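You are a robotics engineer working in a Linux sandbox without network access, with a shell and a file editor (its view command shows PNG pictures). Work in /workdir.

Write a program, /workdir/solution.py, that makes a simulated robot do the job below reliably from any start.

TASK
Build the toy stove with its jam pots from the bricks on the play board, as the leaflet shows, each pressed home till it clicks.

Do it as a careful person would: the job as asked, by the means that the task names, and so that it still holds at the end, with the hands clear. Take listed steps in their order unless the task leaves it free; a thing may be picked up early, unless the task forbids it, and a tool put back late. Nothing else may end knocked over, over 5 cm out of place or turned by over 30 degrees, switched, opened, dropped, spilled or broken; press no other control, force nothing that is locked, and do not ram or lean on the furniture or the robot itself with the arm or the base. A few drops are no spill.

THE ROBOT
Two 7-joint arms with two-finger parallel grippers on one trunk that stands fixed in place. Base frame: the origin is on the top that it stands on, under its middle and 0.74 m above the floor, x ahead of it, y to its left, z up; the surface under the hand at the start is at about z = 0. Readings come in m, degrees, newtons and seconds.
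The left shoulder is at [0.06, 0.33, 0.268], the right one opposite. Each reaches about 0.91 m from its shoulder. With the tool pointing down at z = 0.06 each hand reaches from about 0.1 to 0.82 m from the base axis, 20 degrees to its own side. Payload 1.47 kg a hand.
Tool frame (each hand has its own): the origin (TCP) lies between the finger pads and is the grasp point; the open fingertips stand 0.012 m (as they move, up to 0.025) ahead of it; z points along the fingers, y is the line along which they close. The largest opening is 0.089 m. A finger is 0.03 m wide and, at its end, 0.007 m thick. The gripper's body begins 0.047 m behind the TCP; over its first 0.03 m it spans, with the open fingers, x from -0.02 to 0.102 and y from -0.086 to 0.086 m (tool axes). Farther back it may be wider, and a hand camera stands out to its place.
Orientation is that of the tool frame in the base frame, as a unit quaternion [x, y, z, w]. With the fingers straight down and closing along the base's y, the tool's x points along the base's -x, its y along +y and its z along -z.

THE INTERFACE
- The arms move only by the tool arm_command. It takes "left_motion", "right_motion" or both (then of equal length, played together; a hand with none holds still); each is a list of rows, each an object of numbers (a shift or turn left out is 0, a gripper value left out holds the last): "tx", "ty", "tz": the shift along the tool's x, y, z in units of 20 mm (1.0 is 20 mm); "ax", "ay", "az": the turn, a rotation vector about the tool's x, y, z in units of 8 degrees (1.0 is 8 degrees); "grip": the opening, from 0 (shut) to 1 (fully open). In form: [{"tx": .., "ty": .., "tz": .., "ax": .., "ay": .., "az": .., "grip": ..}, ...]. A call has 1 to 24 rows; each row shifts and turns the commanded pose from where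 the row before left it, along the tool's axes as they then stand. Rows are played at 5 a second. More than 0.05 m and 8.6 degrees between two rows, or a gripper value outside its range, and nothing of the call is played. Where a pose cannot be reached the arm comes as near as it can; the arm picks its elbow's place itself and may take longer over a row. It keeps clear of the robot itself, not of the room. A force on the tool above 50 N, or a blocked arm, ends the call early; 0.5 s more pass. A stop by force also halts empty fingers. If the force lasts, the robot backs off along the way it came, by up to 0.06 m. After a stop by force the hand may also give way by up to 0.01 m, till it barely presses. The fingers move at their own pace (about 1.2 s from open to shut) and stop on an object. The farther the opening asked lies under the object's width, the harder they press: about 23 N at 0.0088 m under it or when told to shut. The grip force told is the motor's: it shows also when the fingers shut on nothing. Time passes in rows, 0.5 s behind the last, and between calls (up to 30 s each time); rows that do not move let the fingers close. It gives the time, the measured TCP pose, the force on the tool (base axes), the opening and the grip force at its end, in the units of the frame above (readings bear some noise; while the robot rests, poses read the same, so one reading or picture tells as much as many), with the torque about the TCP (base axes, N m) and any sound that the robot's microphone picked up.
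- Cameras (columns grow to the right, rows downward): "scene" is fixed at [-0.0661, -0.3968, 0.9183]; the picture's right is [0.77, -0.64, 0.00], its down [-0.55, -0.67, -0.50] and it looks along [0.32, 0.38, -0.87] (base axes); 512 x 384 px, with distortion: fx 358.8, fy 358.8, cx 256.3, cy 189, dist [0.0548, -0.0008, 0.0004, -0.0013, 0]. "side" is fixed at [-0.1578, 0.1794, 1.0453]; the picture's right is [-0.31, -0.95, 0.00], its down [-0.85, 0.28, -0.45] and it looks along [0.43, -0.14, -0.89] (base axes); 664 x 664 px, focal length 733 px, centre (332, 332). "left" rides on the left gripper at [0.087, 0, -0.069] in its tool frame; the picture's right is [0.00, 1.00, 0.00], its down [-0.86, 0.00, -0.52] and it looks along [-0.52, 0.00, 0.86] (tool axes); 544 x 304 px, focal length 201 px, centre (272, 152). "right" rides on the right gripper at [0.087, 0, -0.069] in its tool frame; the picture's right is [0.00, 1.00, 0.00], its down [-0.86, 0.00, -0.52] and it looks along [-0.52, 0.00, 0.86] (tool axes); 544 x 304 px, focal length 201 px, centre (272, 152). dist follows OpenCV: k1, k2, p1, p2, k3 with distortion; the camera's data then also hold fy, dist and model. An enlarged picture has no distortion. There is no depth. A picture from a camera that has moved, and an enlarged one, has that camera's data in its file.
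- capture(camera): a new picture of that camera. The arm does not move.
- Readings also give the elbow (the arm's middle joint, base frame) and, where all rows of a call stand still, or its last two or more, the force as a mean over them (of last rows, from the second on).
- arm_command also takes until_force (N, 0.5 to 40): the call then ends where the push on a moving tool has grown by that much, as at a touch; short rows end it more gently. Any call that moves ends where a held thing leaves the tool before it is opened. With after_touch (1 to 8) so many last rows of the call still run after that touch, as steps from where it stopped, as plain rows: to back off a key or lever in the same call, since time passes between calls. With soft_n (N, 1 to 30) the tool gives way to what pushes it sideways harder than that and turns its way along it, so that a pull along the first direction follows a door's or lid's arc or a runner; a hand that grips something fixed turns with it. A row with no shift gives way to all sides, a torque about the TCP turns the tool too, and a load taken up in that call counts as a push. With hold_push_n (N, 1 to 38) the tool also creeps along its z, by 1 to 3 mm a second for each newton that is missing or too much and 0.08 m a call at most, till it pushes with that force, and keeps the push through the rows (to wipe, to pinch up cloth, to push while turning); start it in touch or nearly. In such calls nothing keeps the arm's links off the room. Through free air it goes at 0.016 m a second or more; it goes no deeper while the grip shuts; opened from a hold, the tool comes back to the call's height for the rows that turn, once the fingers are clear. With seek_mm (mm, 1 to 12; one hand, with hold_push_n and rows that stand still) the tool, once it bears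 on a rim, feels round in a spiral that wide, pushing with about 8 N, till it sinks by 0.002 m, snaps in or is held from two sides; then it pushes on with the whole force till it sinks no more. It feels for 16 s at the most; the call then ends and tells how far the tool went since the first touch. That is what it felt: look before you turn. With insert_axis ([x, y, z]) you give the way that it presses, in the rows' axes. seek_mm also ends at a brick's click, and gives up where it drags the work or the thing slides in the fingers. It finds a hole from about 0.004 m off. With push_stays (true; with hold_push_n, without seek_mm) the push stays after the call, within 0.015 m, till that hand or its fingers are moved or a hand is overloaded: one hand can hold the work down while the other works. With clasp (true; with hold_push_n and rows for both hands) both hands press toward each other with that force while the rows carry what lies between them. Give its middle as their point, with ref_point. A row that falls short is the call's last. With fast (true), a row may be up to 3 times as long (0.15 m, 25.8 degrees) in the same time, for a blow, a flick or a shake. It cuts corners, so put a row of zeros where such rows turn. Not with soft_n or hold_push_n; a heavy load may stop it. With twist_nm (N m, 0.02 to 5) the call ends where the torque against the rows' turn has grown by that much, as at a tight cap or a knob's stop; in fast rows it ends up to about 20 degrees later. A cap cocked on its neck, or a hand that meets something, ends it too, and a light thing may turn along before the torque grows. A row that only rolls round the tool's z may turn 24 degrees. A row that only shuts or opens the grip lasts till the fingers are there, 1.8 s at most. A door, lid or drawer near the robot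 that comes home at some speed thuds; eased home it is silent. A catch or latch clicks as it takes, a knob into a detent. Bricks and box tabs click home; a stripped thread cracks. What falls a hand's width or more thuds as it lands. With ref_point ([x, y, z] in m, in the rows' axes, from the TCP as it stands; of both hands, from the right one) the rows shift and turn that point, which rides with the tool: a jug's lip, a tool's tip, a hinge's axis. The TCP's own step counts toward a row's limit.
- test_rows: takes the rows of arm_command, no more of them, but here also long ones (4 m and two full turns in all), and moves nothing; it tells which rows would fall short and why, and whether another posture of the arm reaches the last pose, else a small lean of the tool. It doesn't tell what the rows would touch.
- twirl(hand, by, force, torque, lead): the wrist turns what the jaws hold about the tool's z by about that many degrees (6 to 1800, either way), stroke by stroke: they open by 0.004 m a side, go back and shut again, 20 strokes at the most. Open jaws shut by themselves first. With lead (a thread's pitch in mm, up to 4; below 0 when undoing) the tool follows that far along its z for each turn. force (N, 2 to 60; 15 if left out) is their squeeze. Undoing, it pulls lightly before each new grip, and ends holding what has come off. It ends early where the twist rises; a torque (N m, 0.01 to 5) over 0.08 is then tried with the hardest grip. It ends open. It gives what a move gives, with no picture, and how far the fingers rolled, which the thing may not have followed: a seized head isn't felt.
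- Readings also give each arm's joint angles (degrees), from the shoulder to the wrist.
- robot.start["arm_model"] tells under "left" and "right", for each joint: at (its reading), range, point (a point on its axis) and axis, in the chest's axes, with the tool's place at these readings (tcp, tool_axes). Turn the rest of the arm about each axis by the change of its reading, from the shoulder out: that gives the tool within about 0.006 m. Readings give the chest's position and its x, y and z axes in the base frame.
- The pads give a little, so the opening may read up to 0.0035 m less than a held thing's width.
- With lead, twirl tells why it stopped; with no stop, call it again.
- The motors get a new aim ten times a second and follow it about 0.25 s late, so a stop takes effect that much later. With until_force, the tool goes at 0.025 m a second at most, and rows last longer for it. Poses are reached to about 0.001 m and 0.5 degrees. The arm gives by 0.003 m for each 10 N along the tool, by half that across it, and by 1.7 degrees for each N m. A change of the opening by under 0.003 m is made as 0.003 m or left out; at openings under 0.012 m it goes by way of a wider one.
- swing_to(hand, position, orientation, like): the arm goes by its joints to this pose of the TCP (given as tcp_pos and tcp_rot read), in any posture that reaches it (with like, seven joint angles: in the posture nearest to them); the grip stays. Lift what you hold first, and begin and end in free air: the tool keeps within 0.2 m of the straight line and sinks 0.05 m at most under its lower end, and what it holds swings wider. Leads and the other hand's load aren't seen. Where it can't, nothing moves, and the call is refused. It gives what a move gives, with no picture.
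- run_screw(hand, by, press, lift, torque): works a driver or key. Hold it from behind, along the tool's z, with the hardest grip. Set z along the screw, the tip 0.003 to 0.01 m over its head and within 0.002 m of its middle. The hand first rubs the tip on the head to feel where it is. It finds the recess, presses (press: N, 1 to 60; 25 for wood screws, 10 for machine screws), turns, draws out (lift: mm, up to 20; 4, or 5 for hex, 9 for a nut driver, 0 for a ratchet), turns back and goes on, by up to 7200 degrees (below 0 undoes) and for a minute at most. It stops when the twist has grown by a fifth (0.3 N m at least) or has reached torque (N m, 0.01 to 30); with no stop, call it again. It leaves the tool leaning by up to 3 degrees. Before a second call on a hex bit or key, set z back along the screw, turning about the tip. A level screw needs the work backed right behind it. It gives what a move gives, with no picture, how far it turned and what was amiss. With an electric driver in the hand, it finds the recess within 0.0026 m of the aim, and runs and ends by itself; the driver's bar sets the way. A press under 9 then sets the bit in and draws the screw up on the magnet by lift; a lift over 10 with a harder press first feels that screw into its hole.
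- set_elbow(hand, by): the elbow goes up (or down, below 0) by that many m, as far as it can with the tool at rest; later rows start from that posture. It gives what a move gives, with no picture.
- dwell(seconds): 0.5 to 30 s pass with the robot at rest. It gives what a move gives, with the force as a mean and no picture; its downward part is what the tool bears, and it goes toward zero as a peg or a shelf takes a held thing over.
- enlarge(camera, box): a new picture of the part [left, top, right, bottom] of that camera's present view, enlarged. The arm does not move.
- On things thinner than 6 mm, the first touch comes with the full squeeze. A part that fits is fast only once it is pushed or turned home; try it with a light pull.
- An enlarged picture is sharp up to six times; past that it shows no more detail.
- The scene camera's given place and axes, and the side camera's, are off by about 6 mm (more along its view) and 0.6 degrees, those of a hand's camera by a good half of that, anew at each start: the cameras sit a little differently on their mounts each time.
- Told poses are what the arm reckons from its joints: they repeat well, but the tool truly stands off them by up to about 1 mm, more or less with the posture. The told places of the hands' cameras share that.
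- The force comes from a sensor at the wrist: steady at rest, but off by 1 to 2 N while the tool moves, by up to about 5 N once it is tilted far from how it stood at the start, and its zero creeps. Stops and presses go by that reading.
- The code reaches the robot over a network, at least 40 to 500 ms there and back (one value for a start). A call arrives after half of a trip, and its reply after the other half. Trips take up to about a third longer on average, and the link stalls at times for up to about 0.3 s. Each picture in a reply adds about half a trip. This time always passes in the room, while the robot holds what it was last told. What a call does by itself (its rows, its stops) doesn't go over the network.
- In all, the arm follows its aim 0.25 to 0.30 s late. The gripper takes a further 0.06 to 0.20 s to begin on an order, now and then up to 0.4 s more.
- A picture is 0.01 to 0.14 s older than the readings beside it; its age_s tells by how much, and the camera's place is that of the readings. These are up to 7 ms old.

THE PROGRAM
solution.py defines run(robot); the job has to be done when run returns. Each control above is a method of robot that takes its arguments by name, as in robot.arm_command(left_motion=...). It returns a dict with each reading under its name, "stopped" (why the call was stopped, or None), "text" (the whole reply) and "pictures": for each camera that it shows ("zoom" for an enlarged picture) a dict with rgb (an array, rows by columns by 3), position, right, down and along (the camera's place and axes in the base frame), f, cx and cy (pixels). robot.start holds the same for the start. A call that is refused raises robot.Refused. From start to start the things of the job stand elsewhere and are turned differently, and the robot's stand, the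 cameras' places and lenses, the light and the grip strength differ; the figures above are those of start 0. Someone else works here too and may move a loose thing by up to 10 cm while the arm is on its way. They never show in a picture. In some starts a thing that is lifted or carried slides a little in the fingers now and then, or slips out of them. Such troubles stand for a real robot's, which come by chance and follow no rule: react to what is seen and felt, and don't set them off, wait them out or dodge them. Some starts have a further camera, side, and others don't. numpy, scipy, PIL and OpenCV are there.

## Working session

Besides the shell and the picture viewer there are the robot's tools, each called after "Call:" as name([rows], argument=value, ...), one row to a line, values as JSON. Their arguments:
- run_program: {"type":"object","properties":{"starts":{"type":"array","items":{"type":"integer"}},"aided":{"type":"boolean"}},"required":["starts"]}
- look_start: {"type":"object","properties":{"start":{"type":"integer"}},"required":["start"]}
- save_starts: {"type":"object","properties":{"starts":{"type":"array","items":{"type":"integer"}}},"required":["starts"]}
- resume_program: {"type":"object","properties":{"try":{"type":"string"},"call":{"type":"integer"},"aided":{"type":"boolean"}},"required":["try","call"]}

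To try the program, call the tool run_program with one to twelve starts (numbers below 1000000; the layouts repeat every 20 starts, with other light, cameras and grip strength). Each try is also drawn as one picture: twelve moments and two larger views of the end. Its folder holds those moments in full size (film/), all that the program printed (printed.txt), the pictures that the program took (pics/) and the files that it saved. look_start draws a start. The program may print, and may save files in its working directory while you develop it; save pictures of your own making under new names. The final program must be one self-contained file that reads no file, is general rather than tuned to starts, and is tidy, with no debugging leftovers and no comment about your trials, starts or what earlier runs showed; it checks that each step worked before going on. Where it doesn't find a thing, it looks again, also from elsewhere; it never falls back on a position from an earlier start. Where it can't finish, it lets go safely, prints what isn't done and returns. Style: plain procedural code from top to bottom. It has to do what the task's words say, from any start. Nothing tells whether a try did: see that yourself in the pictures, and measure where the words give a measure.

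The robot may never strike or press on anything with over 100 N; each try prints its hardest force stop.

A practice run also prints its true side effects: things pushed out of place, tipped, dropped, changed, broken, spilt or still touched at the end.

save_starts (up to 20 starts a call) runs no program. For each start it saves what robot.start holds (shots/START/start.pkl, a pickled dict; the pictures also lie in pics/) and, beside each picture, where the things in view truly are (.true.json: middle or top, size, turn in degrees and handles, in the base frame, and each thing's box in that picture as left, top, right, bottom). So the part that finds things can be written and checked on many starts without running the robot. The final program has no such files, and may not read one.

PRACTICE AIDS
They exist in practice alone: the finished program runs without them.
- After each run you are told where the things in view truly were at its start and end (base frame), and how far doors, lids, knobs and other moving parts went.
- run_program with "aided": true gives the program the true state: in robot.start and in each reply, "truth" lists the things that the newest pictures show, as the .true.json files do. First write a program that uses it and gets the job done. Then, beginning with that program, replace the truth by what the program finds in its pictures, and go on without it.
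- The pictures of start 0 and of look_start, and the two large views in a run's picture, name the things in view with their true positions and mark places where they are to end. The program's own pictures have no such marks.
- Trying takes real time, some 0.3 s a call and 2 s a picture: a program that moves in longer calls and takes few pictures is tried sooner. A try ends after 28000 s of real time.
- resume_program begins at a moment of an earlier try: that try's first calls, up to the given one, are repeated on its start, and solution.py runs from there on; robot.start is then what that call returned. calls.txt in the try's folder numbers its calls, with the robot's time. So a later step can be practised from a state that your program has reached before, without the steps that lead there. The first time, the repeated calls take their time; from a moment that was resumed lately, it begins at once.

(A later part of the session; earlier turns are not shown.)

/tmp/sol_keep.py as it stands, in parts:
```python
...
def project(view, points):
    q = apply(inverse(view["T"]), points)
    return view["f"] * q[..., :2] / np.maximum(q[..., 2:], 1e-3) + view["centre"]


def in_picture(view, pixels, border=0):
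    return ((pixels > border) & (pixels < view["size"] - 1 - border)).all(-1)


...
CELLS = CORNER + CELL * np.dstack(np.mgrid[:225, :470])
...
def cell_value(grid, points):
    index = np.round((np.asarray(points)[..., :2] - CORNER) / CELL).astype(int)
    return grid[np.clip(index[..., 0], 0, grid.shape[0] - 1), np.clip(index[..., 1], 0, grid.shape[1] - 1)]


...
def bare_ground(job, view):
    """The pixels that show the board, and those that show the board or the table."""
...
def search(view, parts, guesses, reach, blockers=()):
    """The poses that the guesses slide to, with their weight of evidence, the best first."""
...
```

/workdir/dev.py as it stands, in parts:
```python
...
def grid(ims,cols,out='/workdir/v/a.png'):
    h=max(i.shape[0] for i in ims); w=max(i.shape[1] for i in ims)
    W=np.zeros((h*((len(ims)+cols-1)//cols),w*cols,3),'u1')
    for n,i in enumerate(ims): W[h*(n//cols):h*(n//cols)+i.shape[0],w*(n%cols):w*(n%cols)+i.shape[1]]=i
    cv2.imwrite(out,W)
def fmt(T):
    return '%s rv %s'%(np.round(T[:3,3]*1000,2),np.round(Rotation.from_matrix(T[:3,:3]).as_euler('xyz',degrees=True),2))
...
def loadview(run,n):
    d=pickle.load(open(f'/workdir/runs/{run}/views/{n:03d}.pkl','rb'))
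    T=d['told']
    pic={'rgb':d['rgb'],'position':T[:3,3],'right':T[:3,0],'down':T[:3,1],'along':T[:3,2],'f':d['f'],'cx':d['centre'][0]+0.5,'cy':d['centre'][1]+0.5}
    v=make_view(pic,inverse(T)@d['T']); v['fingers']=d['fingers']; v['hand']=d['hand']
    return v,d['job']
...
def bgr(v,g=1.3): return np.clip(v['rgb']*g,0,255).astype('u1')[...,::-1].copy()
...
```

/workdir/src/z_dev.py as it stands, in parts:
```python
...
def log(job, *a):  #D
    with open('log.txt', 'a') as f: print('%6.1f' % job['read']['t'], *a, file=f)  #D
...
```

View /workdir/runs/015_start8/film.png

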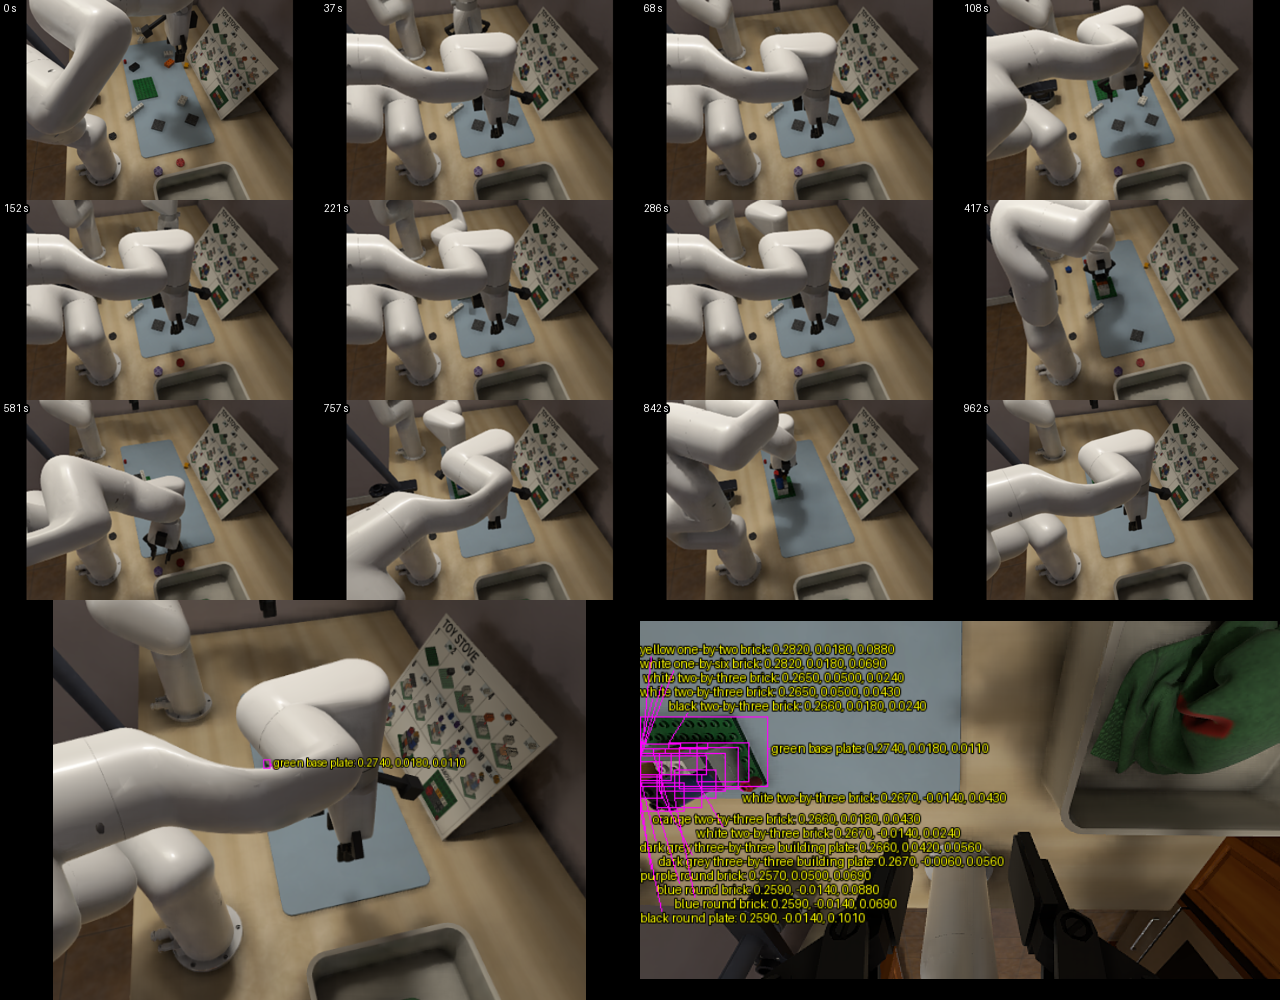

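```bash
cd /workdir && cat > rep.py <<'E'
import sys,re
for run in sys.argv[1:]:
    L=open(f'runs/{run}/log.txt').read().split('\n'); print('==',run); line=''
    for l in L:
        t=l[:6].strip()
        if 'STEP' in l:
            print(line); m=re.search(r"STEP (\d+) \('(\w+)', '(.*?)'",l); line='%s %2s %s %s:'%(t,m.group(1),m.group(2),m.group(3)[:9])
        elif ' plan ' in l and 'no plan' not in l: m=re.search(r'plan (\w+) (\w+) (\w+) cost ([\d.]+)',l); line+=' [%s %s %s]'%(m.group(1)[0],m.group(2)[0],m.group(4)[:-1])
        elif '  before ' in l: a=[float(x) for x in re.search(r'\[(.*?)\]',l).group(1).split()]; line+=' e%.1f'%((a[0]**2+a[1]**2)**.5)
        elif '  after ' in l: a=re.search(r'\[(.*?)\]',l).group(1).split(); line+=(' CLICK' if 'True' in l else ' miss%s'%a[2])
        elif '  proud ' in l: a=re.search(r'\[(.*?)\]',l).group(1).split(); line+=' p%s(q%s)'%(a[2],l.split()[-1][1:])
        elif "'until_force': 3" in l: line+=' TIPS'+('+' if 'click' in l else '-')
        elif '  hold ' in l:
            a=[float(x) for g in re.findall(r'\[(.*?)\]',l)[:2] for x in g.split()]; q=float(re.search(r'q ([\d.]+)',l).group(1))
            if max(map(abs,a[:3]))>1.8 or max(map(abs,a[3:]))>3 or q<0.5: line+=' hold(%.0f,%.0f,%.0f|%.0f,%.0f,%.0f q%.2f)'%(*a,q)
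        elif 'LOST' in l: line+=' LOST'
        elif 'no plan' in l: line+=' NOPLAN'
        elif 'no way' in l: line+=' NOWAY'
        elif 'doubt' in l: line+=' doubt'
        elif 'MISSING' in l: line+=l
        elif 'Traceback' in l or 'Error' in l: line+=' '+l
        elif 'test_rows' in l: line+=' short'
        elif 'thud' in l: line+=' THUD'
        elif 'stopped in' in l and 'as was asked' not in l and 'it sank' not in l: line+=' STOP(%s@%s)'%(l.split('hand):')[-1][:45],t)
        elif 'stopped in' in l and "'until_force': 6" in l: line+=' touch@'+t
    print(line)
E
python3 rep.py 015_start8
```

```text
== 015_start8
 117.7 MISSING [] 16
117.7  1 black 2x3 brick: [l d 2.2] e0.4 CLICK p0.1(q.64)
146.3  2 white 2x3 brick: [l d 2.1] e0.5 CLICK p0.(q.84)
184.1  3 white 2x3 brick: [l d 2.1] e0.0 miss1.1 p1.1(q.87) TIPS+ p0.1(q.80)
236.3  4 orange 2x3 brick: [l d 2.0] e0.4 miss-0.2 p0.2(q.79) TIPS+ p0.1(q.76)
285.6  5 white 2x3 brick: [l d 2.1] e0.1 CLICK p-0.1(q.81)
322.7  6 white 2x3 brick: [r d 2.3] e0.6 CLICK p-0.2(q.80)
367.9  7 grey 3x3 plate: [r d 4.3] [r d 4.3] e0.4 miss1.7 p2.1(q.69) TIPS+ p-0.2(q.74)
431.4  8 grey 3x3 plate: [r d 4.3] doubt [r d 4.3] e0.2 miss2.4 p2.3(q.79) TIPS+ p0.1(q.74)
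505.8  9 white 1x6 brick: [r d 2.0] e0.2 CLICK p0.(q.79)
538.1 10 purple round bri: [r d 7.0] touch@547.1 [r d 7.1] touch@553.5 [r d 7.5] STOP( the force on the tool passed its limit at 50@563.5) [r d 8.6] touch@570.0 [r R 4.4] hold(2,-2,0|-0,-0,0 q0.83) [r d 2.3] e0.3 CLICK p-0.4(q.62)
624.8 11 blue round bri: [l d 5.2] e1.0 CLICK p-0.5(q.69)
664.0 12 red round pla: [r d 5.0] e0.5 CLICK p-0.2(q.73)
694.4 13 blue round bri: [l R 5.9] NOWAY [l R 6.4] NOWAY [l R 7.4] [l d 1.9] e0.8 CLICK p-0.5(q.77)
759.9 14 yellow 1x2 brick: [r R 35.5] [r R 6.8] [r d 4.0] doubt e0.5 CLICK p0.1(q.79)
844.4 15 black round pla: [r R 7.4] [r d 2.7] e0.3 CLICK p1.4(q.64) TIPS+ p-0.4(q.69)
915.0 16 red small rou: [l d 3.6] [l d 3.4] [l d 3.4] e0.0 CLICK p-0.1(q.87)
```

```bash
cd /workdir && awk '($1>=538 && $1<=582)' runs/015_start8/log.txt | grep -v 'picture\|found' | cut -c1-250
```

```text
 538.1     > r 3  [278.1  17.3 139.5] yaw -88.4 lean 1.7 F [0.3, -0.1, -0.5] w 23.8 0 [ 18  -4  39 136   3  49 -36]
 538.1   plate [269.2  15.8   6. ] [  0.1  -0.  -88.6] q 0.77 outline -0.000
 538.1   proud [-0.  0.  0.] [-0.5 -0.4  0. ] q 0.79
 538.1 STEP 10 ('purple', 'round brick', 1, 1, 0.0448, 0)
 538.1 plan right direct purple cost 7.04 tool [ 249.7 -392.5   32.7] [180.    0.   29.9] H [-2.5  0.  32.7] [180.   0.   0.]
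 543.0     > r 14  [ 249.6 -392.4   92.5] yaw -150.0 lean 0.3 F [0.3, -0.1, -0.5] w 39.6 0 [-20 -50   3 179   3  51 -51]
 543.0   again [ 0.4 -0.   0. ] [ 0.   0.  -0.4]
 544.4     > r 2  [ 250.2 -392.4   73.7] yaw -150.5 lean 0.4 F [0.3, -0.1, -0.3] w 39.6 0 [-20 -45   4 181   3  44 -50]
 547.1     > r 2 {'until_force': 6} [ 250.9 -392.    61.6] yaw -150.5 lean 0.6 F [0.0, 0.2, 0.1] w 39.6 0 [ 24 -61 -61 177 -60  63  -8] stopped in row 1 (right hand): the force on the tool changed by as much as was asked; the commanded pose now lies 
 548.3     > r 3  [ 250.6 -392.3  112.1] yaw -150.5 lean 0.5 F [0.4, 0.1, -0.4] w 39.6 0 [ 24 -70 -49 174 -48  75 -10]
 548.3 plan right direct purple cost 7.12 tool [ 259.3 -390.7   35. ] [180.   10.   14.5] H [-5.5  0.  36.5] [177.4   9.7 -15.2]
 550.6     > r 4  [ 269.9 -388.2   94. ] yaw -165.2 lean 10.0 F [0.6, 0.1, -0.4] w 39.6 0 [ 37 -48 -53 166 -43  67   7]
 550.6   again [ 0.2 -0.2  0. ] [0.  0.  0.2]
 552.0     > r 2  [ 265.5 -388.5   74.3] yaw -165.2 lean 10.0 F [0.6, -0.1, -0.4] w 39.6 0 [ 37 -45 -57 167 -46  63   8]
 553.5     > r 2 {'until_force': 6} [ 263.6 -389.2   61.6] yaw -165.2 lean 10.1 F [0.0, 0.6, 1.0] w 39.6 0 [ 37 -43 -59 168 -48  60   8] stopped in row 1 (right hand): the force on the tool changed by as much as was asked; the commanded pose now lies
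 554.8     > r 3  [ 272.1 -386.8  111.3] yaw -165.2 lean 10.1 F [0.6, 0.1, -0.3] w 39.6 0 [ 36 -49 -50 164 -40  71   7]
 554.8 plan right direct purple cost 7.58 tool [ 250.3 -392.4   32.7] [-180.     0.  -150.3] H [ 2.5  0.  32.7] [180.   0. 180.]
 560.6     > r 22  [ 250.2 -393.1   92. ] yaw 29.5 lean 0.2 F [0.4, 0.0, -0.6] w 39.6 0 [ -3 -52 -22 179 -22  53 147]
 560.6   again [-0.4 -0.2  0. ] [ 0.   0.  -0.4]
 562.0     > r 2  [ 250.4 -392.3   73.2] yaw 29.1 lean 0.2 F [0.4, -0.3, -0.6] w 39.6 0 [ -3 -47 -24 180 -24  47 148]
 563.5     > r 2 {'until_force': 6} [ 251.5 -392.2   61.1] yaw 29.0 lean 1.2 F [0.0, -0.1, -0.5] w 39.6 0 [ -4 -43 -24 182 -26  41 150] stops so far: 1, the hardest at 50 N stopped in row 1 (right hand): the force on the tool passed its limit at 50 N
 564.8     > r 3  [ 250.7 -392.   111. ] yaw 29.0 lean 1.0 F [0.4, 0.1, -0.6] w 39.6 0 [ -2 -56 -20 177 -20  58 148] stops so far: 1, the hardest at 50 N
 564.8 plan right direct purple cost 8.67 tool [ 259.4 -391.2   35. ] [-180.   -10.  -165.7] H [ 5.5 -0.  36.5] [177.4   9.7 164.8]
 567.1     > r 4  [ 269.7 -388.4   93.9] yaw 14.4 lean 10.2 F [0.4, 0.0, -0.7] w 39.6 0 [  2 -33 -16 168 -16  54 165] stops so far: 1, the hardest at 50 N
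 567.1   again [-0. -0.  0.] [0.  0.  0.1]
 568.5     > r 2  [ 265.7 -389.8   74.9] yaw 14.5 lean 9.8 F [0.8, 0.2, -0.3] w 39.6 0 [  1 -30 -17 170 -17  49 165] stops so far: 1, the hardest at 50 N
 570.0     > r 2 {'until_force': 6} [ 264.1 -390.4   62.5] yaw 14.4 lean 9.9 F [0.0, 0.5, 0.9] w 39.6 0 [  1 -28 -16 171 -18  45 166] stops so far: 1, the hardest at 50 N stopped in row 1 (right hand): the force on the tool changed by as much as was 
 571.3     > r 3  [ 272.4 -388.   111.5] yaw 14.5 lean 9.8 F [0.6, 0.0, -0.5] w 39.6 0 [  2 -36 -14 166 -14  58 165] stops so far: 1, the hardest at 50 N
 571.3 plan right RELAY purple cost 4.43 tool [ 253.  -385.4   30. ] [180.   24.   59.4] H [ 3.   0.  31.5] [-167.4   20.6   32.3]
 578.3     > r 24  [ 306.3 -328.2   95.4] yaw -168.7 lean 20.8 F [0.5, 0.2, -0.2] w 39.6 0 [ 39 -21 -29 158 -27  60  20] stops so far: 1, the hardest at 50 N
 581.0     > r 10  [ 265.1 -364.6   85.5] yaw -120.7 lean 24.1 F [0.5, 0.0, -0.3] w 39.6 0 [ 40 -31 -34 166 -38  65 -23] stops so far: 1, the hardest at 50 N
 581.0   again [0.5 0.3 0. ] [0.  0.  0.5]
```

```bash
cd /workdir && grep 'seek_mm' runs/015_start8/log.txt | sed "s/{'hold_push_n.*}//" | cut -c1-330 | sed 's/\[ *[-0-9 ]*\] the/ the/'; grep -h 'again\|doubt' runs/015_start8/log.txt
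```

```text
 144.0     > l 2  [270.4   9.2  39.8] yaw 91.6 lean 0.0 F [0.1, -0.4, -0.1] w 47.5 27  the left tool went since the first touch: [-0.0003, 0.0015, -0.0078] heard: click stopped in row 2 (left hand): it sank and bears again, or is held from two sides; the commanded pose is now the measured one
 181.8     > l 2  [271.8  46.9  39.7] yaw 91.1 lean 0.3 F [-0.9, 1.3, 2.0] w 47.5 28  the left tool went since the first touch: [0.0025, 0.0032, -0.0066] heard: click stopped in row 2 (left hand): it sank and bears again, or is held from two sides; the commanded pose is now the measured one
 221.2     > l 2  [271.1 -24.5  44.4] yaw 91.6 lean 0.9 F [1.8, -3.4, 5.4] w 47.5 27  the left tool went since the first touch: [-0.0026, -0.0009, -0.0021]
 271.4     > l 2  [271.8   8.9  63.2] yaw 91.9 lean 0.8 F [0.2, 6.0, 8.4] w 47.5 27  the left tool went since the first touch: [0.0011, -0.001, -0.0038]
 320.2     > l 2  [270.6  44.   62.2] yaw 91.6 lean 0.3 F [-0.7, 1.5, 1.4] w 47.5 27  the left tool went since the first touch: [-0.0005, 0.0017, -0.0034] heard: click stopped in row 2 (left hand): it sank and bears again, or is held from two sides; the commanded pose is now the measured one
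 365.1     > r 2  [273.4 -24.8  62.7] yaw -88.2 lean 0.2 F [-0.3, -1.5, 1.6] w 47.5 27  the right tool went since the first touch: [-0.0001, 0.0003, -0.0031] heard: click stopped in row 2 (right hand): it sank and bears again, or is held from two sides; the commanded pose is now the measured one
 417.3     > r 2  [266.3  35.9  78. ] yaw -88.1 lean 0.2 F [3.0, -5.9, 10.0] w 47.5 28  the right tool went since the first touch: [-0.0056, 0.0018, -0.0012]
 491.1     > r 2  [265.6  -8.4  78.2] yaw -87.7 lean 0.6 F [-4.0, -6.2, 10.3] w 47.5 28  the right tool went since the first touch: [-0.0022, 0.0027, -0.0011]
 535.4     > r 2  [277.9  16.3  89.4] yaw -88.2 lean 1.8 F [-0.6, -2.3, 1.9] w 15.5 28  the right tool went since the first touch: [-0.003, 0.0001, -0.0032] heard: click stopped in row 2 (right hand): it sank and bears again, or is held from two sides; the commanded pose is now the measured one
 622.1     > r 2  [250.4  47.7  86.3] yaw -178.5 lean 1.2 F [-0.4, -1.3, 0.9] w 31.7 28  the right tool went since the first touch: [-0.0002, -0.0003, -0.0069] heard: click stops so far: 1, the hardest at 50 N stopped in row 2 (right hand): it sank and bears again, or is held from two sides; the comm
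 661.8     > l 2  [254.4 -15.6  91.9] yaw -179.0 lean 10.0 F [-1.0, 2.3, 1.6] w 31.7 28  the left tool went since the first touch: [-0.0005, 0.0007, -0.0033] heard: click stops so far: 1, the hardest at 50 N stopped in row 2 (left hand): it sank and bears again, or is held from two sides; the command
 691.7     > r 2  [251.3  47.8 101.2] yaw 1.6 lean 0.8 F [0.7, -0.3, 0.4] w 31.7 28  the right tool went since the first touch: [0.0, -0.0002, -0.0035] heard: click stops so far: 1, the hardest at 50 N stopped in row 2 (right hand): it sank and bears again, or is held from two sides; the commanded po
 757.5     > l 2  [255.  -14.9 110.6] yaw 30.6 lean 0.3 F [-0.9, 1.3, 0.3] w 31.7 28  the left tool went since the first touch: [-0.0011, 0.0013, -0.0038] heard: click stops so far: 1, the hardest at 50 N stopped in row 2 (left hand): it sank and bears again, or is held from two sides; the commanded 
 842.0     > r 2  [278.9  16.6 114.5] yaw -88.9 lean 9.7 F [-0.1, -1.7, 2.0] w 15.5 28  the right tool went since the first touch: [-0.0001, -0.0009, -0.0001] heard: click stops so far: 1, the hardest at 50 N stopped in row 2 (right hand): it sank and bears again, or is held from two sides; the comma
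 900.3     > r 2  [258.2 -15.8 122.2] yaw -149.9 lean 0.7 F [0.0, -1.2, 1.5] w 31.3 28  the right tool went since the first touch: [0.0017, -0.001, -0.0013] heard: pop, click stops so far: 1, the hardest at 50 N stopped in row 2 (right hand): it sank and bears again, or is held from two sides; the co
 953.9     > l 2  [229.4 -44.   39.3] yaw 47.0 lean 13.2 F [-1.5, 2.0, 1.5] w 15.5 28  the left tool went since the first touch: [0.0006, 0.0013, -0.0081] heard: click stops so far: 1, the hardest at 50 N stopped in row 2 (left hand): it sank and bears again, or is held from two sides; the commanded 
 124.0   again [-0.4  0.1  0. ] [ 0.   0.  -0.1]
 144.0     > l 2 {'hold_push_n': 30, 'seek_mm': 3, 'insert_axis': [-0.0057364933384271895, 0.005576479577243556, 0.9999679972477633]} [270.4   9.2  39.8] yaw 91.6 lean 0.0 F [0.1, -0.4, -0.1] w 47.5 27 [ 55   6   2 147   0  28 -31] the left tool went since the first touch: [-0.0003, 0.0015, -0.0078] heard: click stopped in row 2 (left hand): it sank and bears again, or is held from two sides; the commanded pose is now the measured one
 153.7   again [-0.   0.1  0. ] [0.  0.  0.1]
 181.8     > l 2 {'hold_push_n': 30, 'seek_mm': 3, 'insert_axis': [0.007016863074157994, 0.004332532901546759, 0.9999659958174856]} [271.8  46.9  39.7] yaw 91.1 lean 0.3 F [-0.9, 1.3, 2.0] w 47.5 28 [ 54   1   0 153   0  26 -36] the left tool went since the first touch: [0.0025, 0.0032, -0.0066] heard: click stopped in row 2 (left hand): it sank and bears again, or is held from two sides; the commanded pose is now the measured one
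 188.4   again [-0.1  0.2  0. ] [0.1 0.1 0.1]
 239.5   again [-0.2  0.2  0. ] [ 0.   0.  -0.1]
 290.2   again [0.1 0.5 0. ] [ 0.  0. -0.]
 320.2     > l 2 {'hold_push_n': 30, 'seek_mm': 3, 'insert_axis': [0.0099248586412559, -0.0012178599461065646, 0.9999500057493388]} [270.6  44.   62.2] yaw 91.6 lean 0.3 F [-0.7, 1.5, 1.4] w 47.5 27 [ 44  -3  10 152   1  31 -35] the left tool went since the first touch: [-0.0005, 0.0017, -0.0034] heard: click stopped in row 2 (left hand): it sank and bears again, or is held from two sides; the commanded pose is now the measured one
 330.1   again [ 0.7 -0.4  0. ] [0. 0. 0.]
 365.1     > r 2 {'hold_push_n': 30, 'seek_mm': 3, 'insert_axis': [-0.0041219876340370595, -0.007141978574064318, 0.9999660001019998]} [273.4 -24.8  62.7] yaw -88.2 lean 0.2 F [-0.3, -1.5, 1.6] w 47.5 27 [ 24   0  31 149   0  31 -37] the right tool went since the first touch: [-0.0001, 0.0003, -0.0031] heard: click stopped in row 2 (right hand): it sank and bears again, or is held from two sides; the commanded pose is now the measured one
 372.8   again [ 0.5 -0.9  0. ] [ 0.  0. -0.]
 383.1   again [ 0.9 -0.5  0. ] [ 0.   0.  -0.1]
 436.4   doubt m-2.11 q0.09
 456.6   again [ 0.3 -0.4  0. ] [ 0.   0.  -0.2]
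 509.1   again [0.8 0.1 0. ] [ 0.   0.  -0.1]
 535.4     > r 2 {'hold_push_n': 30, 'seek_mm': 3, 'insert_axis': [0.016822721473167882, 0.00877133337866337, 0.9998200136789605]} [277.9  16.3  89.4] yaw -88.2 lean 1.8 F [-0.6, -2.3, 1.9] w 15.5 28 [ 18   4  39 139  -4  40 -31] the right tool went since the first touch: [-0.003, 0.0001, -0.0032] heard: click stopped in row 2 (right hand): it sank and bears again, or is held from two sides; the commanded pose is now the measured one
 543.0   again [ 0.4 -0.   0. ] [ 0.   0.  -0.4]
 550.6   again [ 0.2 -0.2  0. ] [0.  0.  0.2]
 560.6   again [-0.4 -0.2  0. ] [ 0.   0.  -0.4]
 567.1   again [-0. -0.  0.] [0.  0.  0.1]
 581.0   again [0.5 0.3 0. ] [0.  0.  0.5]
 602.7   again [-0.2 -0.2  0. ] [0.  0.  0.4]
 622.1     > r 2 {'hold_push_n': 30, 'seek_mm': 3, 'insert_axis': [0.006119112728654341, -0.011938268951001724, 0.999910013048108]} [250.4  47.7  86.3] yaw -178.5 lean 1.2 F [-0.4, -1.3, 0.9] w 31.7 28 [ 72   5  -9 137   0  39  62] the right tool went since the first touch: [-0.0002, -0.0003, -0.0069] heard: click stops so far: 1, the hardest at 50 N stopped in row 2 (right hand): it sank and bears again, or is held from two sides; the commanded pose is now the measured one
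 632.8   again [-0.3  0.   0. ] [0. 0. 0.]
 661.8     > l 2 {'hold_push_n': 30, 'seek_mm': 3, 'insert_axis': [0.18126243190564245, -0.0037902943675347184, 0.9834274576440601]} [254.4 -15.6  91.9] yaw -179.0 lean 10.0 F [-1.0, 2.3, 1.6] w 31.7 28 [ 27   3  30 138  10  45  50] the left tool went since the first touch: [-0.0005, 0.0007, -0.0033] heard: click stops so far: 1, the hardest at 50 N stopped in row 2 (left hand): it sank and bears again, or is held from two sides; the commanded pose is now the measured one
 672.1   again [0.4 0.6 0. ] [ 0.   0.  -0.5]
 691.7     > r 2 {'hold_push_n': 30, 'seek_mm': 3, 'insert_axis': [0.005927039819549669, 0.006071016495327762, 0.9999640058310553]} [251.3  47.8 101.2] yaw 1.6 lean 0.8 F [0.7, -0.3, 0.4] w 31.7 28 [160 -41 -92 133 -51  58 -81] the right tool went since the first touch: [0.0, -0.0002, -0.0035] heard: click stops so far: 1, the hardest at 50 N stopped in row 2 (right hand): it sank and bears again, or is held from two sides; the commanded pose is now the measured one
 710.0   again [-0.1  0.1  0. ] [0.  0.  0.1]
 736.6   again [ 0.2 -0.1  0. ] [ 0.   0.  -0.1]
 757.5     > l 2 {'hold_push_n': 30, 'seek_mm': 3, 'insert_axis': [-0.002459867167172448, 0.0013959246200706613, 0.9999960002159884]} [255.  -14.9 110.6] yaw 30.6 lean 0.3 F [-0.9, 1.3, 0.3] w 31.7 28 [ 43  -3  18 142   2  42 -90] the left tool went since the first touch: [-0.0011, 0.0013, -0.0038] heard: click stops so far: 1, the hardest at 50 N stopped in row 2 (left hand): it sank and bears again, or is held from two sides; the commanded pose is now the measured one
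 773.1   again [-0.9 -0.  -0.1] [-0.9  0.2 -0.1]
 795.5   again [-0.1  0.2  0.5] [ 1.6  0.  -0.1]
 818.0   doubt m0.47 q0.85
 818.0   again [-0.1 -0.7  0. ] [0.  0.  0.2]
 842.0     > r 2 {'hold_push_n': 30, 'seek_mm': 3, 'insert_axis': [-0.16231927560158083, 0.016601130621841972, 0.9865986292460853]} [278.9  16.6 114.5] yaw -88.9 lean 9.7 F [-0.1, -1.7, 2.0] w 15.5 28 [ 76  -5 -21 146   8  33 -43] the right tool went since the first touch: [-0.0001, -0.0009, -0.0001] heard: click stops so far: 1, the hardest at 50 N stopped in row 2 (right hand): it sank and bears again, or is held from two sides; the commanded pose is now the measured one
 848.5   again [-0.2  0.   0. ] [ 0.  0. -0.]
 869.1   again [-0.4 -0.1  0. ] [0. 0. 0.]
 900.3     > r 2 {'hold_push_n': 30, 'seek_mm': 3, 'insert_axis': [0.013379758616518616, 0.01186823776862716, 0.9998400507039269]} [258.2 -15.8 122.2] yaw -149.9 lean 0.7 F [0.0, -1.2, 1.5] w 31.3 28 [ 65 -10  -8 147  -2  42  29] the right tool went since the first touch: [0.0017, -0.001, -0.0013] heard: pop, click stops so far: 1, the hardest at 50 N stopped in row 2 (right hand): it sank and bears again, or is held from two sides; the commanded pose is now the measured one
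 923.2   again [0.3 0.3 0. ] [ 0.   0.  -8.1]
 926.5   again [ 0.  -0.1  0. ] [  0.    0.  -10.2]
 929.9   again [-0.1 -0.   0. ] [ 0.   0.  -3.3]
 953.9     > l 2 {'hold_push_n': 30, 'seek_mm': 3, 'insert_axis': [0.18636673401561593, 0.014626912800097439, 0.9823713625072196]} [229.4 -44.   39.3] yaw 47.0 lean 13.2 F [-1.5, 2.0, 1.5] w 15.5 28 [ 39  15  31 134 -30  42 -40] the left tool went since the first touch: [0.0006, 0.0013, -0.0081] heard: click stops so far: 1, the hardest at 50 N stopped in row 2 (left hand): it sank and bears again, or is held from two sides; the commanded pose is now the measured one
```

```bash
cd /workdir && grep -n 'picture' runs/015_start8/log.txt | awk '$2>=543 && $2<=582' | head; cat > t8.py <<'E'
from dev import *
job=pickle.load(open('runs/015_start8/job10.pkl','rb'))
ims=[]
for n in range(1,40):
    v,j=loadview('015_start8',n)
    if v['f']<210 and v['T'][1,3]<-0.2:
        print(n,fmt(v['T']))
        im=cv2.resize(bgr(v),None,fx=1,fy=1)
        edge=(job['room']==0)&(cv2.erode(np.uint8(job['room']==0),np.ones((3,3)))==0)
        for z,c in ((0,(0,0,255)),(0.09,(255,0,0))):
            P=np.column_stack([CELLS[edge],np.full(edge.sum(),z)])
            for p in project(v,P): 
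                if in_picture(v,p): im[int(p[1]),int(p[0])]=c
        ims.append(im)
        b=bare_ground(job,v)[1]; ims.append(np.dstack([b*255]*3).astype('u1'))
grid(ims,2)
for y in np.arange(-0.50,-0.38,0.008): print('%.3f'%y,''.join('#' if cell_value(job['room'],(x,y))==0 else '.' for x in np.arange(0.15,0.40,0.004)))
E
python3 t8.py
```

```text
447: 543.0     picture 89 right zoom 3.4
455: 550.6     picture 90 right zoom 3.5
463: 560.6     picture 91 right zoom 3.4
471: 567.1     picture 92 right zoom 3.4
480: 581.0     picture 93 right zoom 3.4
34 [ 308.7  -404.33  315.74] rv [148.87  -0.08  -0.28]
-0.500 ......#########################################################
-0.492 .......########################################################
-0.484 ........#######################################################
-0.476 .........######################################################
-0.468 ...........####################################################
-0.460 ..............#################################################
-0.452 ...............................................................
-0.444 ...............................................................
-0.436 ...............................................................
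-0.428 ...............................................................
-0.420 ...............................................................
-0.412 ...............................................................
-0.404 ...............................................................
-0.396 ...............................................................
-0.388 ...............................................................
```

View /workdir/v/a.png

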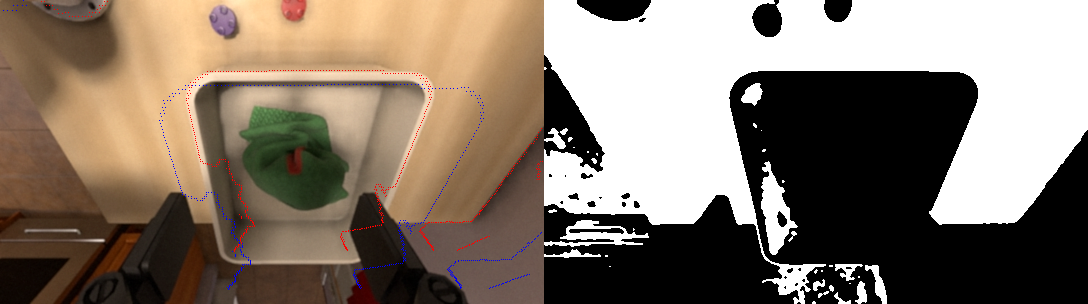

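```bash
cd /workdir && awk '($1>=367 && $1<=392) || ($1>=431 && $1<=457)' runs/015_start8/log.txt | grep -v 'picture' | cut -c1-200
```

```text
 367.9     > r 3  [273.4 -24.  112.1] yaw -88.2 lean 0.1 F [-0.1, -0.3, -0.2] w 55.4 0 [ 25  -9  30 146   7  41 -42]
 367.9   plate [280.   10.8   6.1] [  0.    0.1 -88.2] q 0.75 outline -0.000
 367.9   proud [ 0.   0.  -0.2] [-0.1 -0.2 -0. ] q 0.80
 367.9 STEP 7 ('grey', '3x3 plate', 1, 1, 0.0384, 0)
 367.9 plan right direct grey cost 4.39 tool [ 292.3 -204.3   30.7] [180.    0.  -31.1] H [ 0.   0.  24.7] [180.   0. -90.]
 372.8     > r 17  [ 292.9 -204.6   91.5] yaw 149.0 lean 0.3 F [0.2, -0.1, -0.1] w 55.4 0 [  2 -31  30 167  22  43  43]
 372.8   found grey 3x3 plate [ 293.3 -204.4    6. ] [ 0.   0.  58.9] raw z 6.1 m 0.75 [-0.    0.06 -0.04 -0.69]
 372.8   again [ 0.5 -0.9  0. ] [ 0.  0. -0.]
 374.2     > r 2  [ 292.5 -204.1   70.9] yaw 148.6 lean 0.3 F [0.1, -0.2, -0.2] w 55.4 0 [  2 -26  32 169  24  36  43]
 376.6     > r 2 {'until_force': 6} [ 294.1 -205.2   30.4] yaw 149.1 lean 0.2 F [0.1, -0.1, -0.3] w 55.4 0 [ -1 -14  35 170  20  24  45]
 378.4     > r 1  [ 294.1 -205.2   30.4] yaw 149.1 lean 0.2 F [-0.1, 0.0, -0.2] w 0.0 22 [ -1 -14  35 170  20  24  45]
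 380.1     > r 1  [ 294.  -205.4   31.1] yaw 149.0 lean 0.2 F [0.0, -0.1, -0.1] w 55.1 0 [ -1 -14  35 170  21  24  45]
 381.3     > r 3  [ 294.1 -204.5   80.7] yaw 149.1 lean 0.2 F [-0.1, -0.2, -0.2] w 55.1 0 [  2 -28  31 168  22  39  43]
 381.3 plan right direct grey cost 4.39 tool [ 437.4 -211.    30.7] [180.    0.  -38.7] H [ 0.   0.  24.7] [180.   0. -90.]
 383.1     > r 5  [ 437.1 -211.2   90.6] yaw 141.6 lean 0.2 F [-0.1, -0.2, -0.2] w 55.1 0 [-15  -1  32 143   1  38  56]
 383.1   found grey 3x3 plate [ 438.3 -210.6    6. ] [ 0.   0.  51.2] raw z 6.1 m 0.80 [-0.04 -0.01 -0.03 -0.42]
 383.1   again [ 0.9 -0.5  0. ] [ 0.   0.  -0.1]
 384.5     > r 2  [ 438.4 -210.1   70.3] yaw 141.0 lean 0.4 F [0.0, -0.4, -0.2] w 55.1 0 [-15   3  32 143  -3  34  59]
 387.0     > r 2 {'until_force': 6} [ 437.7 -210.4   31.1] yaw 140.8 lean 0.1 F [0.0, -0.3, -0.2] w 55.1 0 [-13  10  29 144 -11  27  65]
 388.7     > r 1  [ 437.8 -210.4   31.3] yaw 140.8 lean 0.3 F [-0.1, -0.4, 0.2] w 47.5 27 [-13  10  29 144 -11  27  65]
 389.8     > r 2  [ 437.6 -210.7   60.3] yaw 141.0 lean 0.3 F [0.1, 0.0, -0.3] w 47.5 28 [-14   5  31 144  -5  32  60]
 431.4     > r 1  [264.9  35.8 125.5] yaw -88.1 lean 0.2 F [0.1, -0.2, -0.2] w 50.4 0 [ 10  -2  51 136   2  44 -33]
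 431.4   plate [274.4  12.8   5.8] [  0.1   0.1 -88.4] q 0.78 outline -0.000
 431.4   proud [-0.   0.  -0.2] [-0.4 -0.5  0.1] q 0.74
 431.4 STEP 8 ('grey', '3x3 plate', 4, 1, 0.0384, 0)
 431.4 plan right direct grey cost 4.39 tool [ 293.3 -204.4   30.7] [180.    0.  -31.1] H [ 0.   0.  24.7] [180.   0. -90.]
 436.4     > r 18  [ 291.9 -204.9   91. ] yaw 148.6 lean 0.3 F [0.2, -0.1, -0.2] w 55.1 0 [ -7 -35  42 167  32  45  36]
 436.4   doubt m-2.11 q0.09
 436.4   identify [ 293. -204.    9.] | round brick m-1.03 q0.15 h1.00 o0.43 t24 | round brick m-1.06 q0.20 h1.00 o0.67 t92 | round brick m-1.17 q0.10 h1.00 o0.68 t0
 450.5     > r 17  [ 300.3 -109.1  249.6] yaw -89.8 lean 0.2 F [0.3, -0.2, -0.2] w 88.9 0 [ 20 -31  20 140  10  70 -57]
 450.5   gone? ('black', 'round plate')
 450.5   found black round plate [ 102.8 -207.1    0. ] [ 0.   0.  15.6] raw z -1.0 m 0.74 [-0.04  0.21 -0.04 -1.51]
 450.5   identify [ 353. -266.   14.] | 3x3 plate m0.86 q0.88 h0.00 o0.07 t0 | round plate m0.37 q0.71 h0.00 o0.08 t0 | round brick m-0.82 q0.62 h0.00 o0.41 t0
 450.5   found grey 3x3 plate [ 354.8 -269.2    6. ] [ 0.   0.  61.1] raw z 5.8 m 0.86 [-0.08 -0.05 -0.04 -0.96]
 450.5 plan right direct grey cost 4.39 tool [ 354.8 -269.2   30.7] [180.    0.  -28.9] H [ 0.   0.  24.7] [-180.    0.  -90.]
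 456.6     > r 17  [ 354.9 -269.4   89.7] yaw 151.0 lean 0.3 F [0.3, 0.2, 0.0] w 56.2 0 [-18 -21  32 161  18  39  27]
 456.6   found grey 3x3 plate [ 355.3 -269.2    6. ] [ 0.   0.  60.9] raw z 6.2 m 0.76 [-0.02  0.02 -0.03 -0.34]
 456.6   again [ 0.3 -0.4  0. ] [ 0.   0.  -0.2]
```

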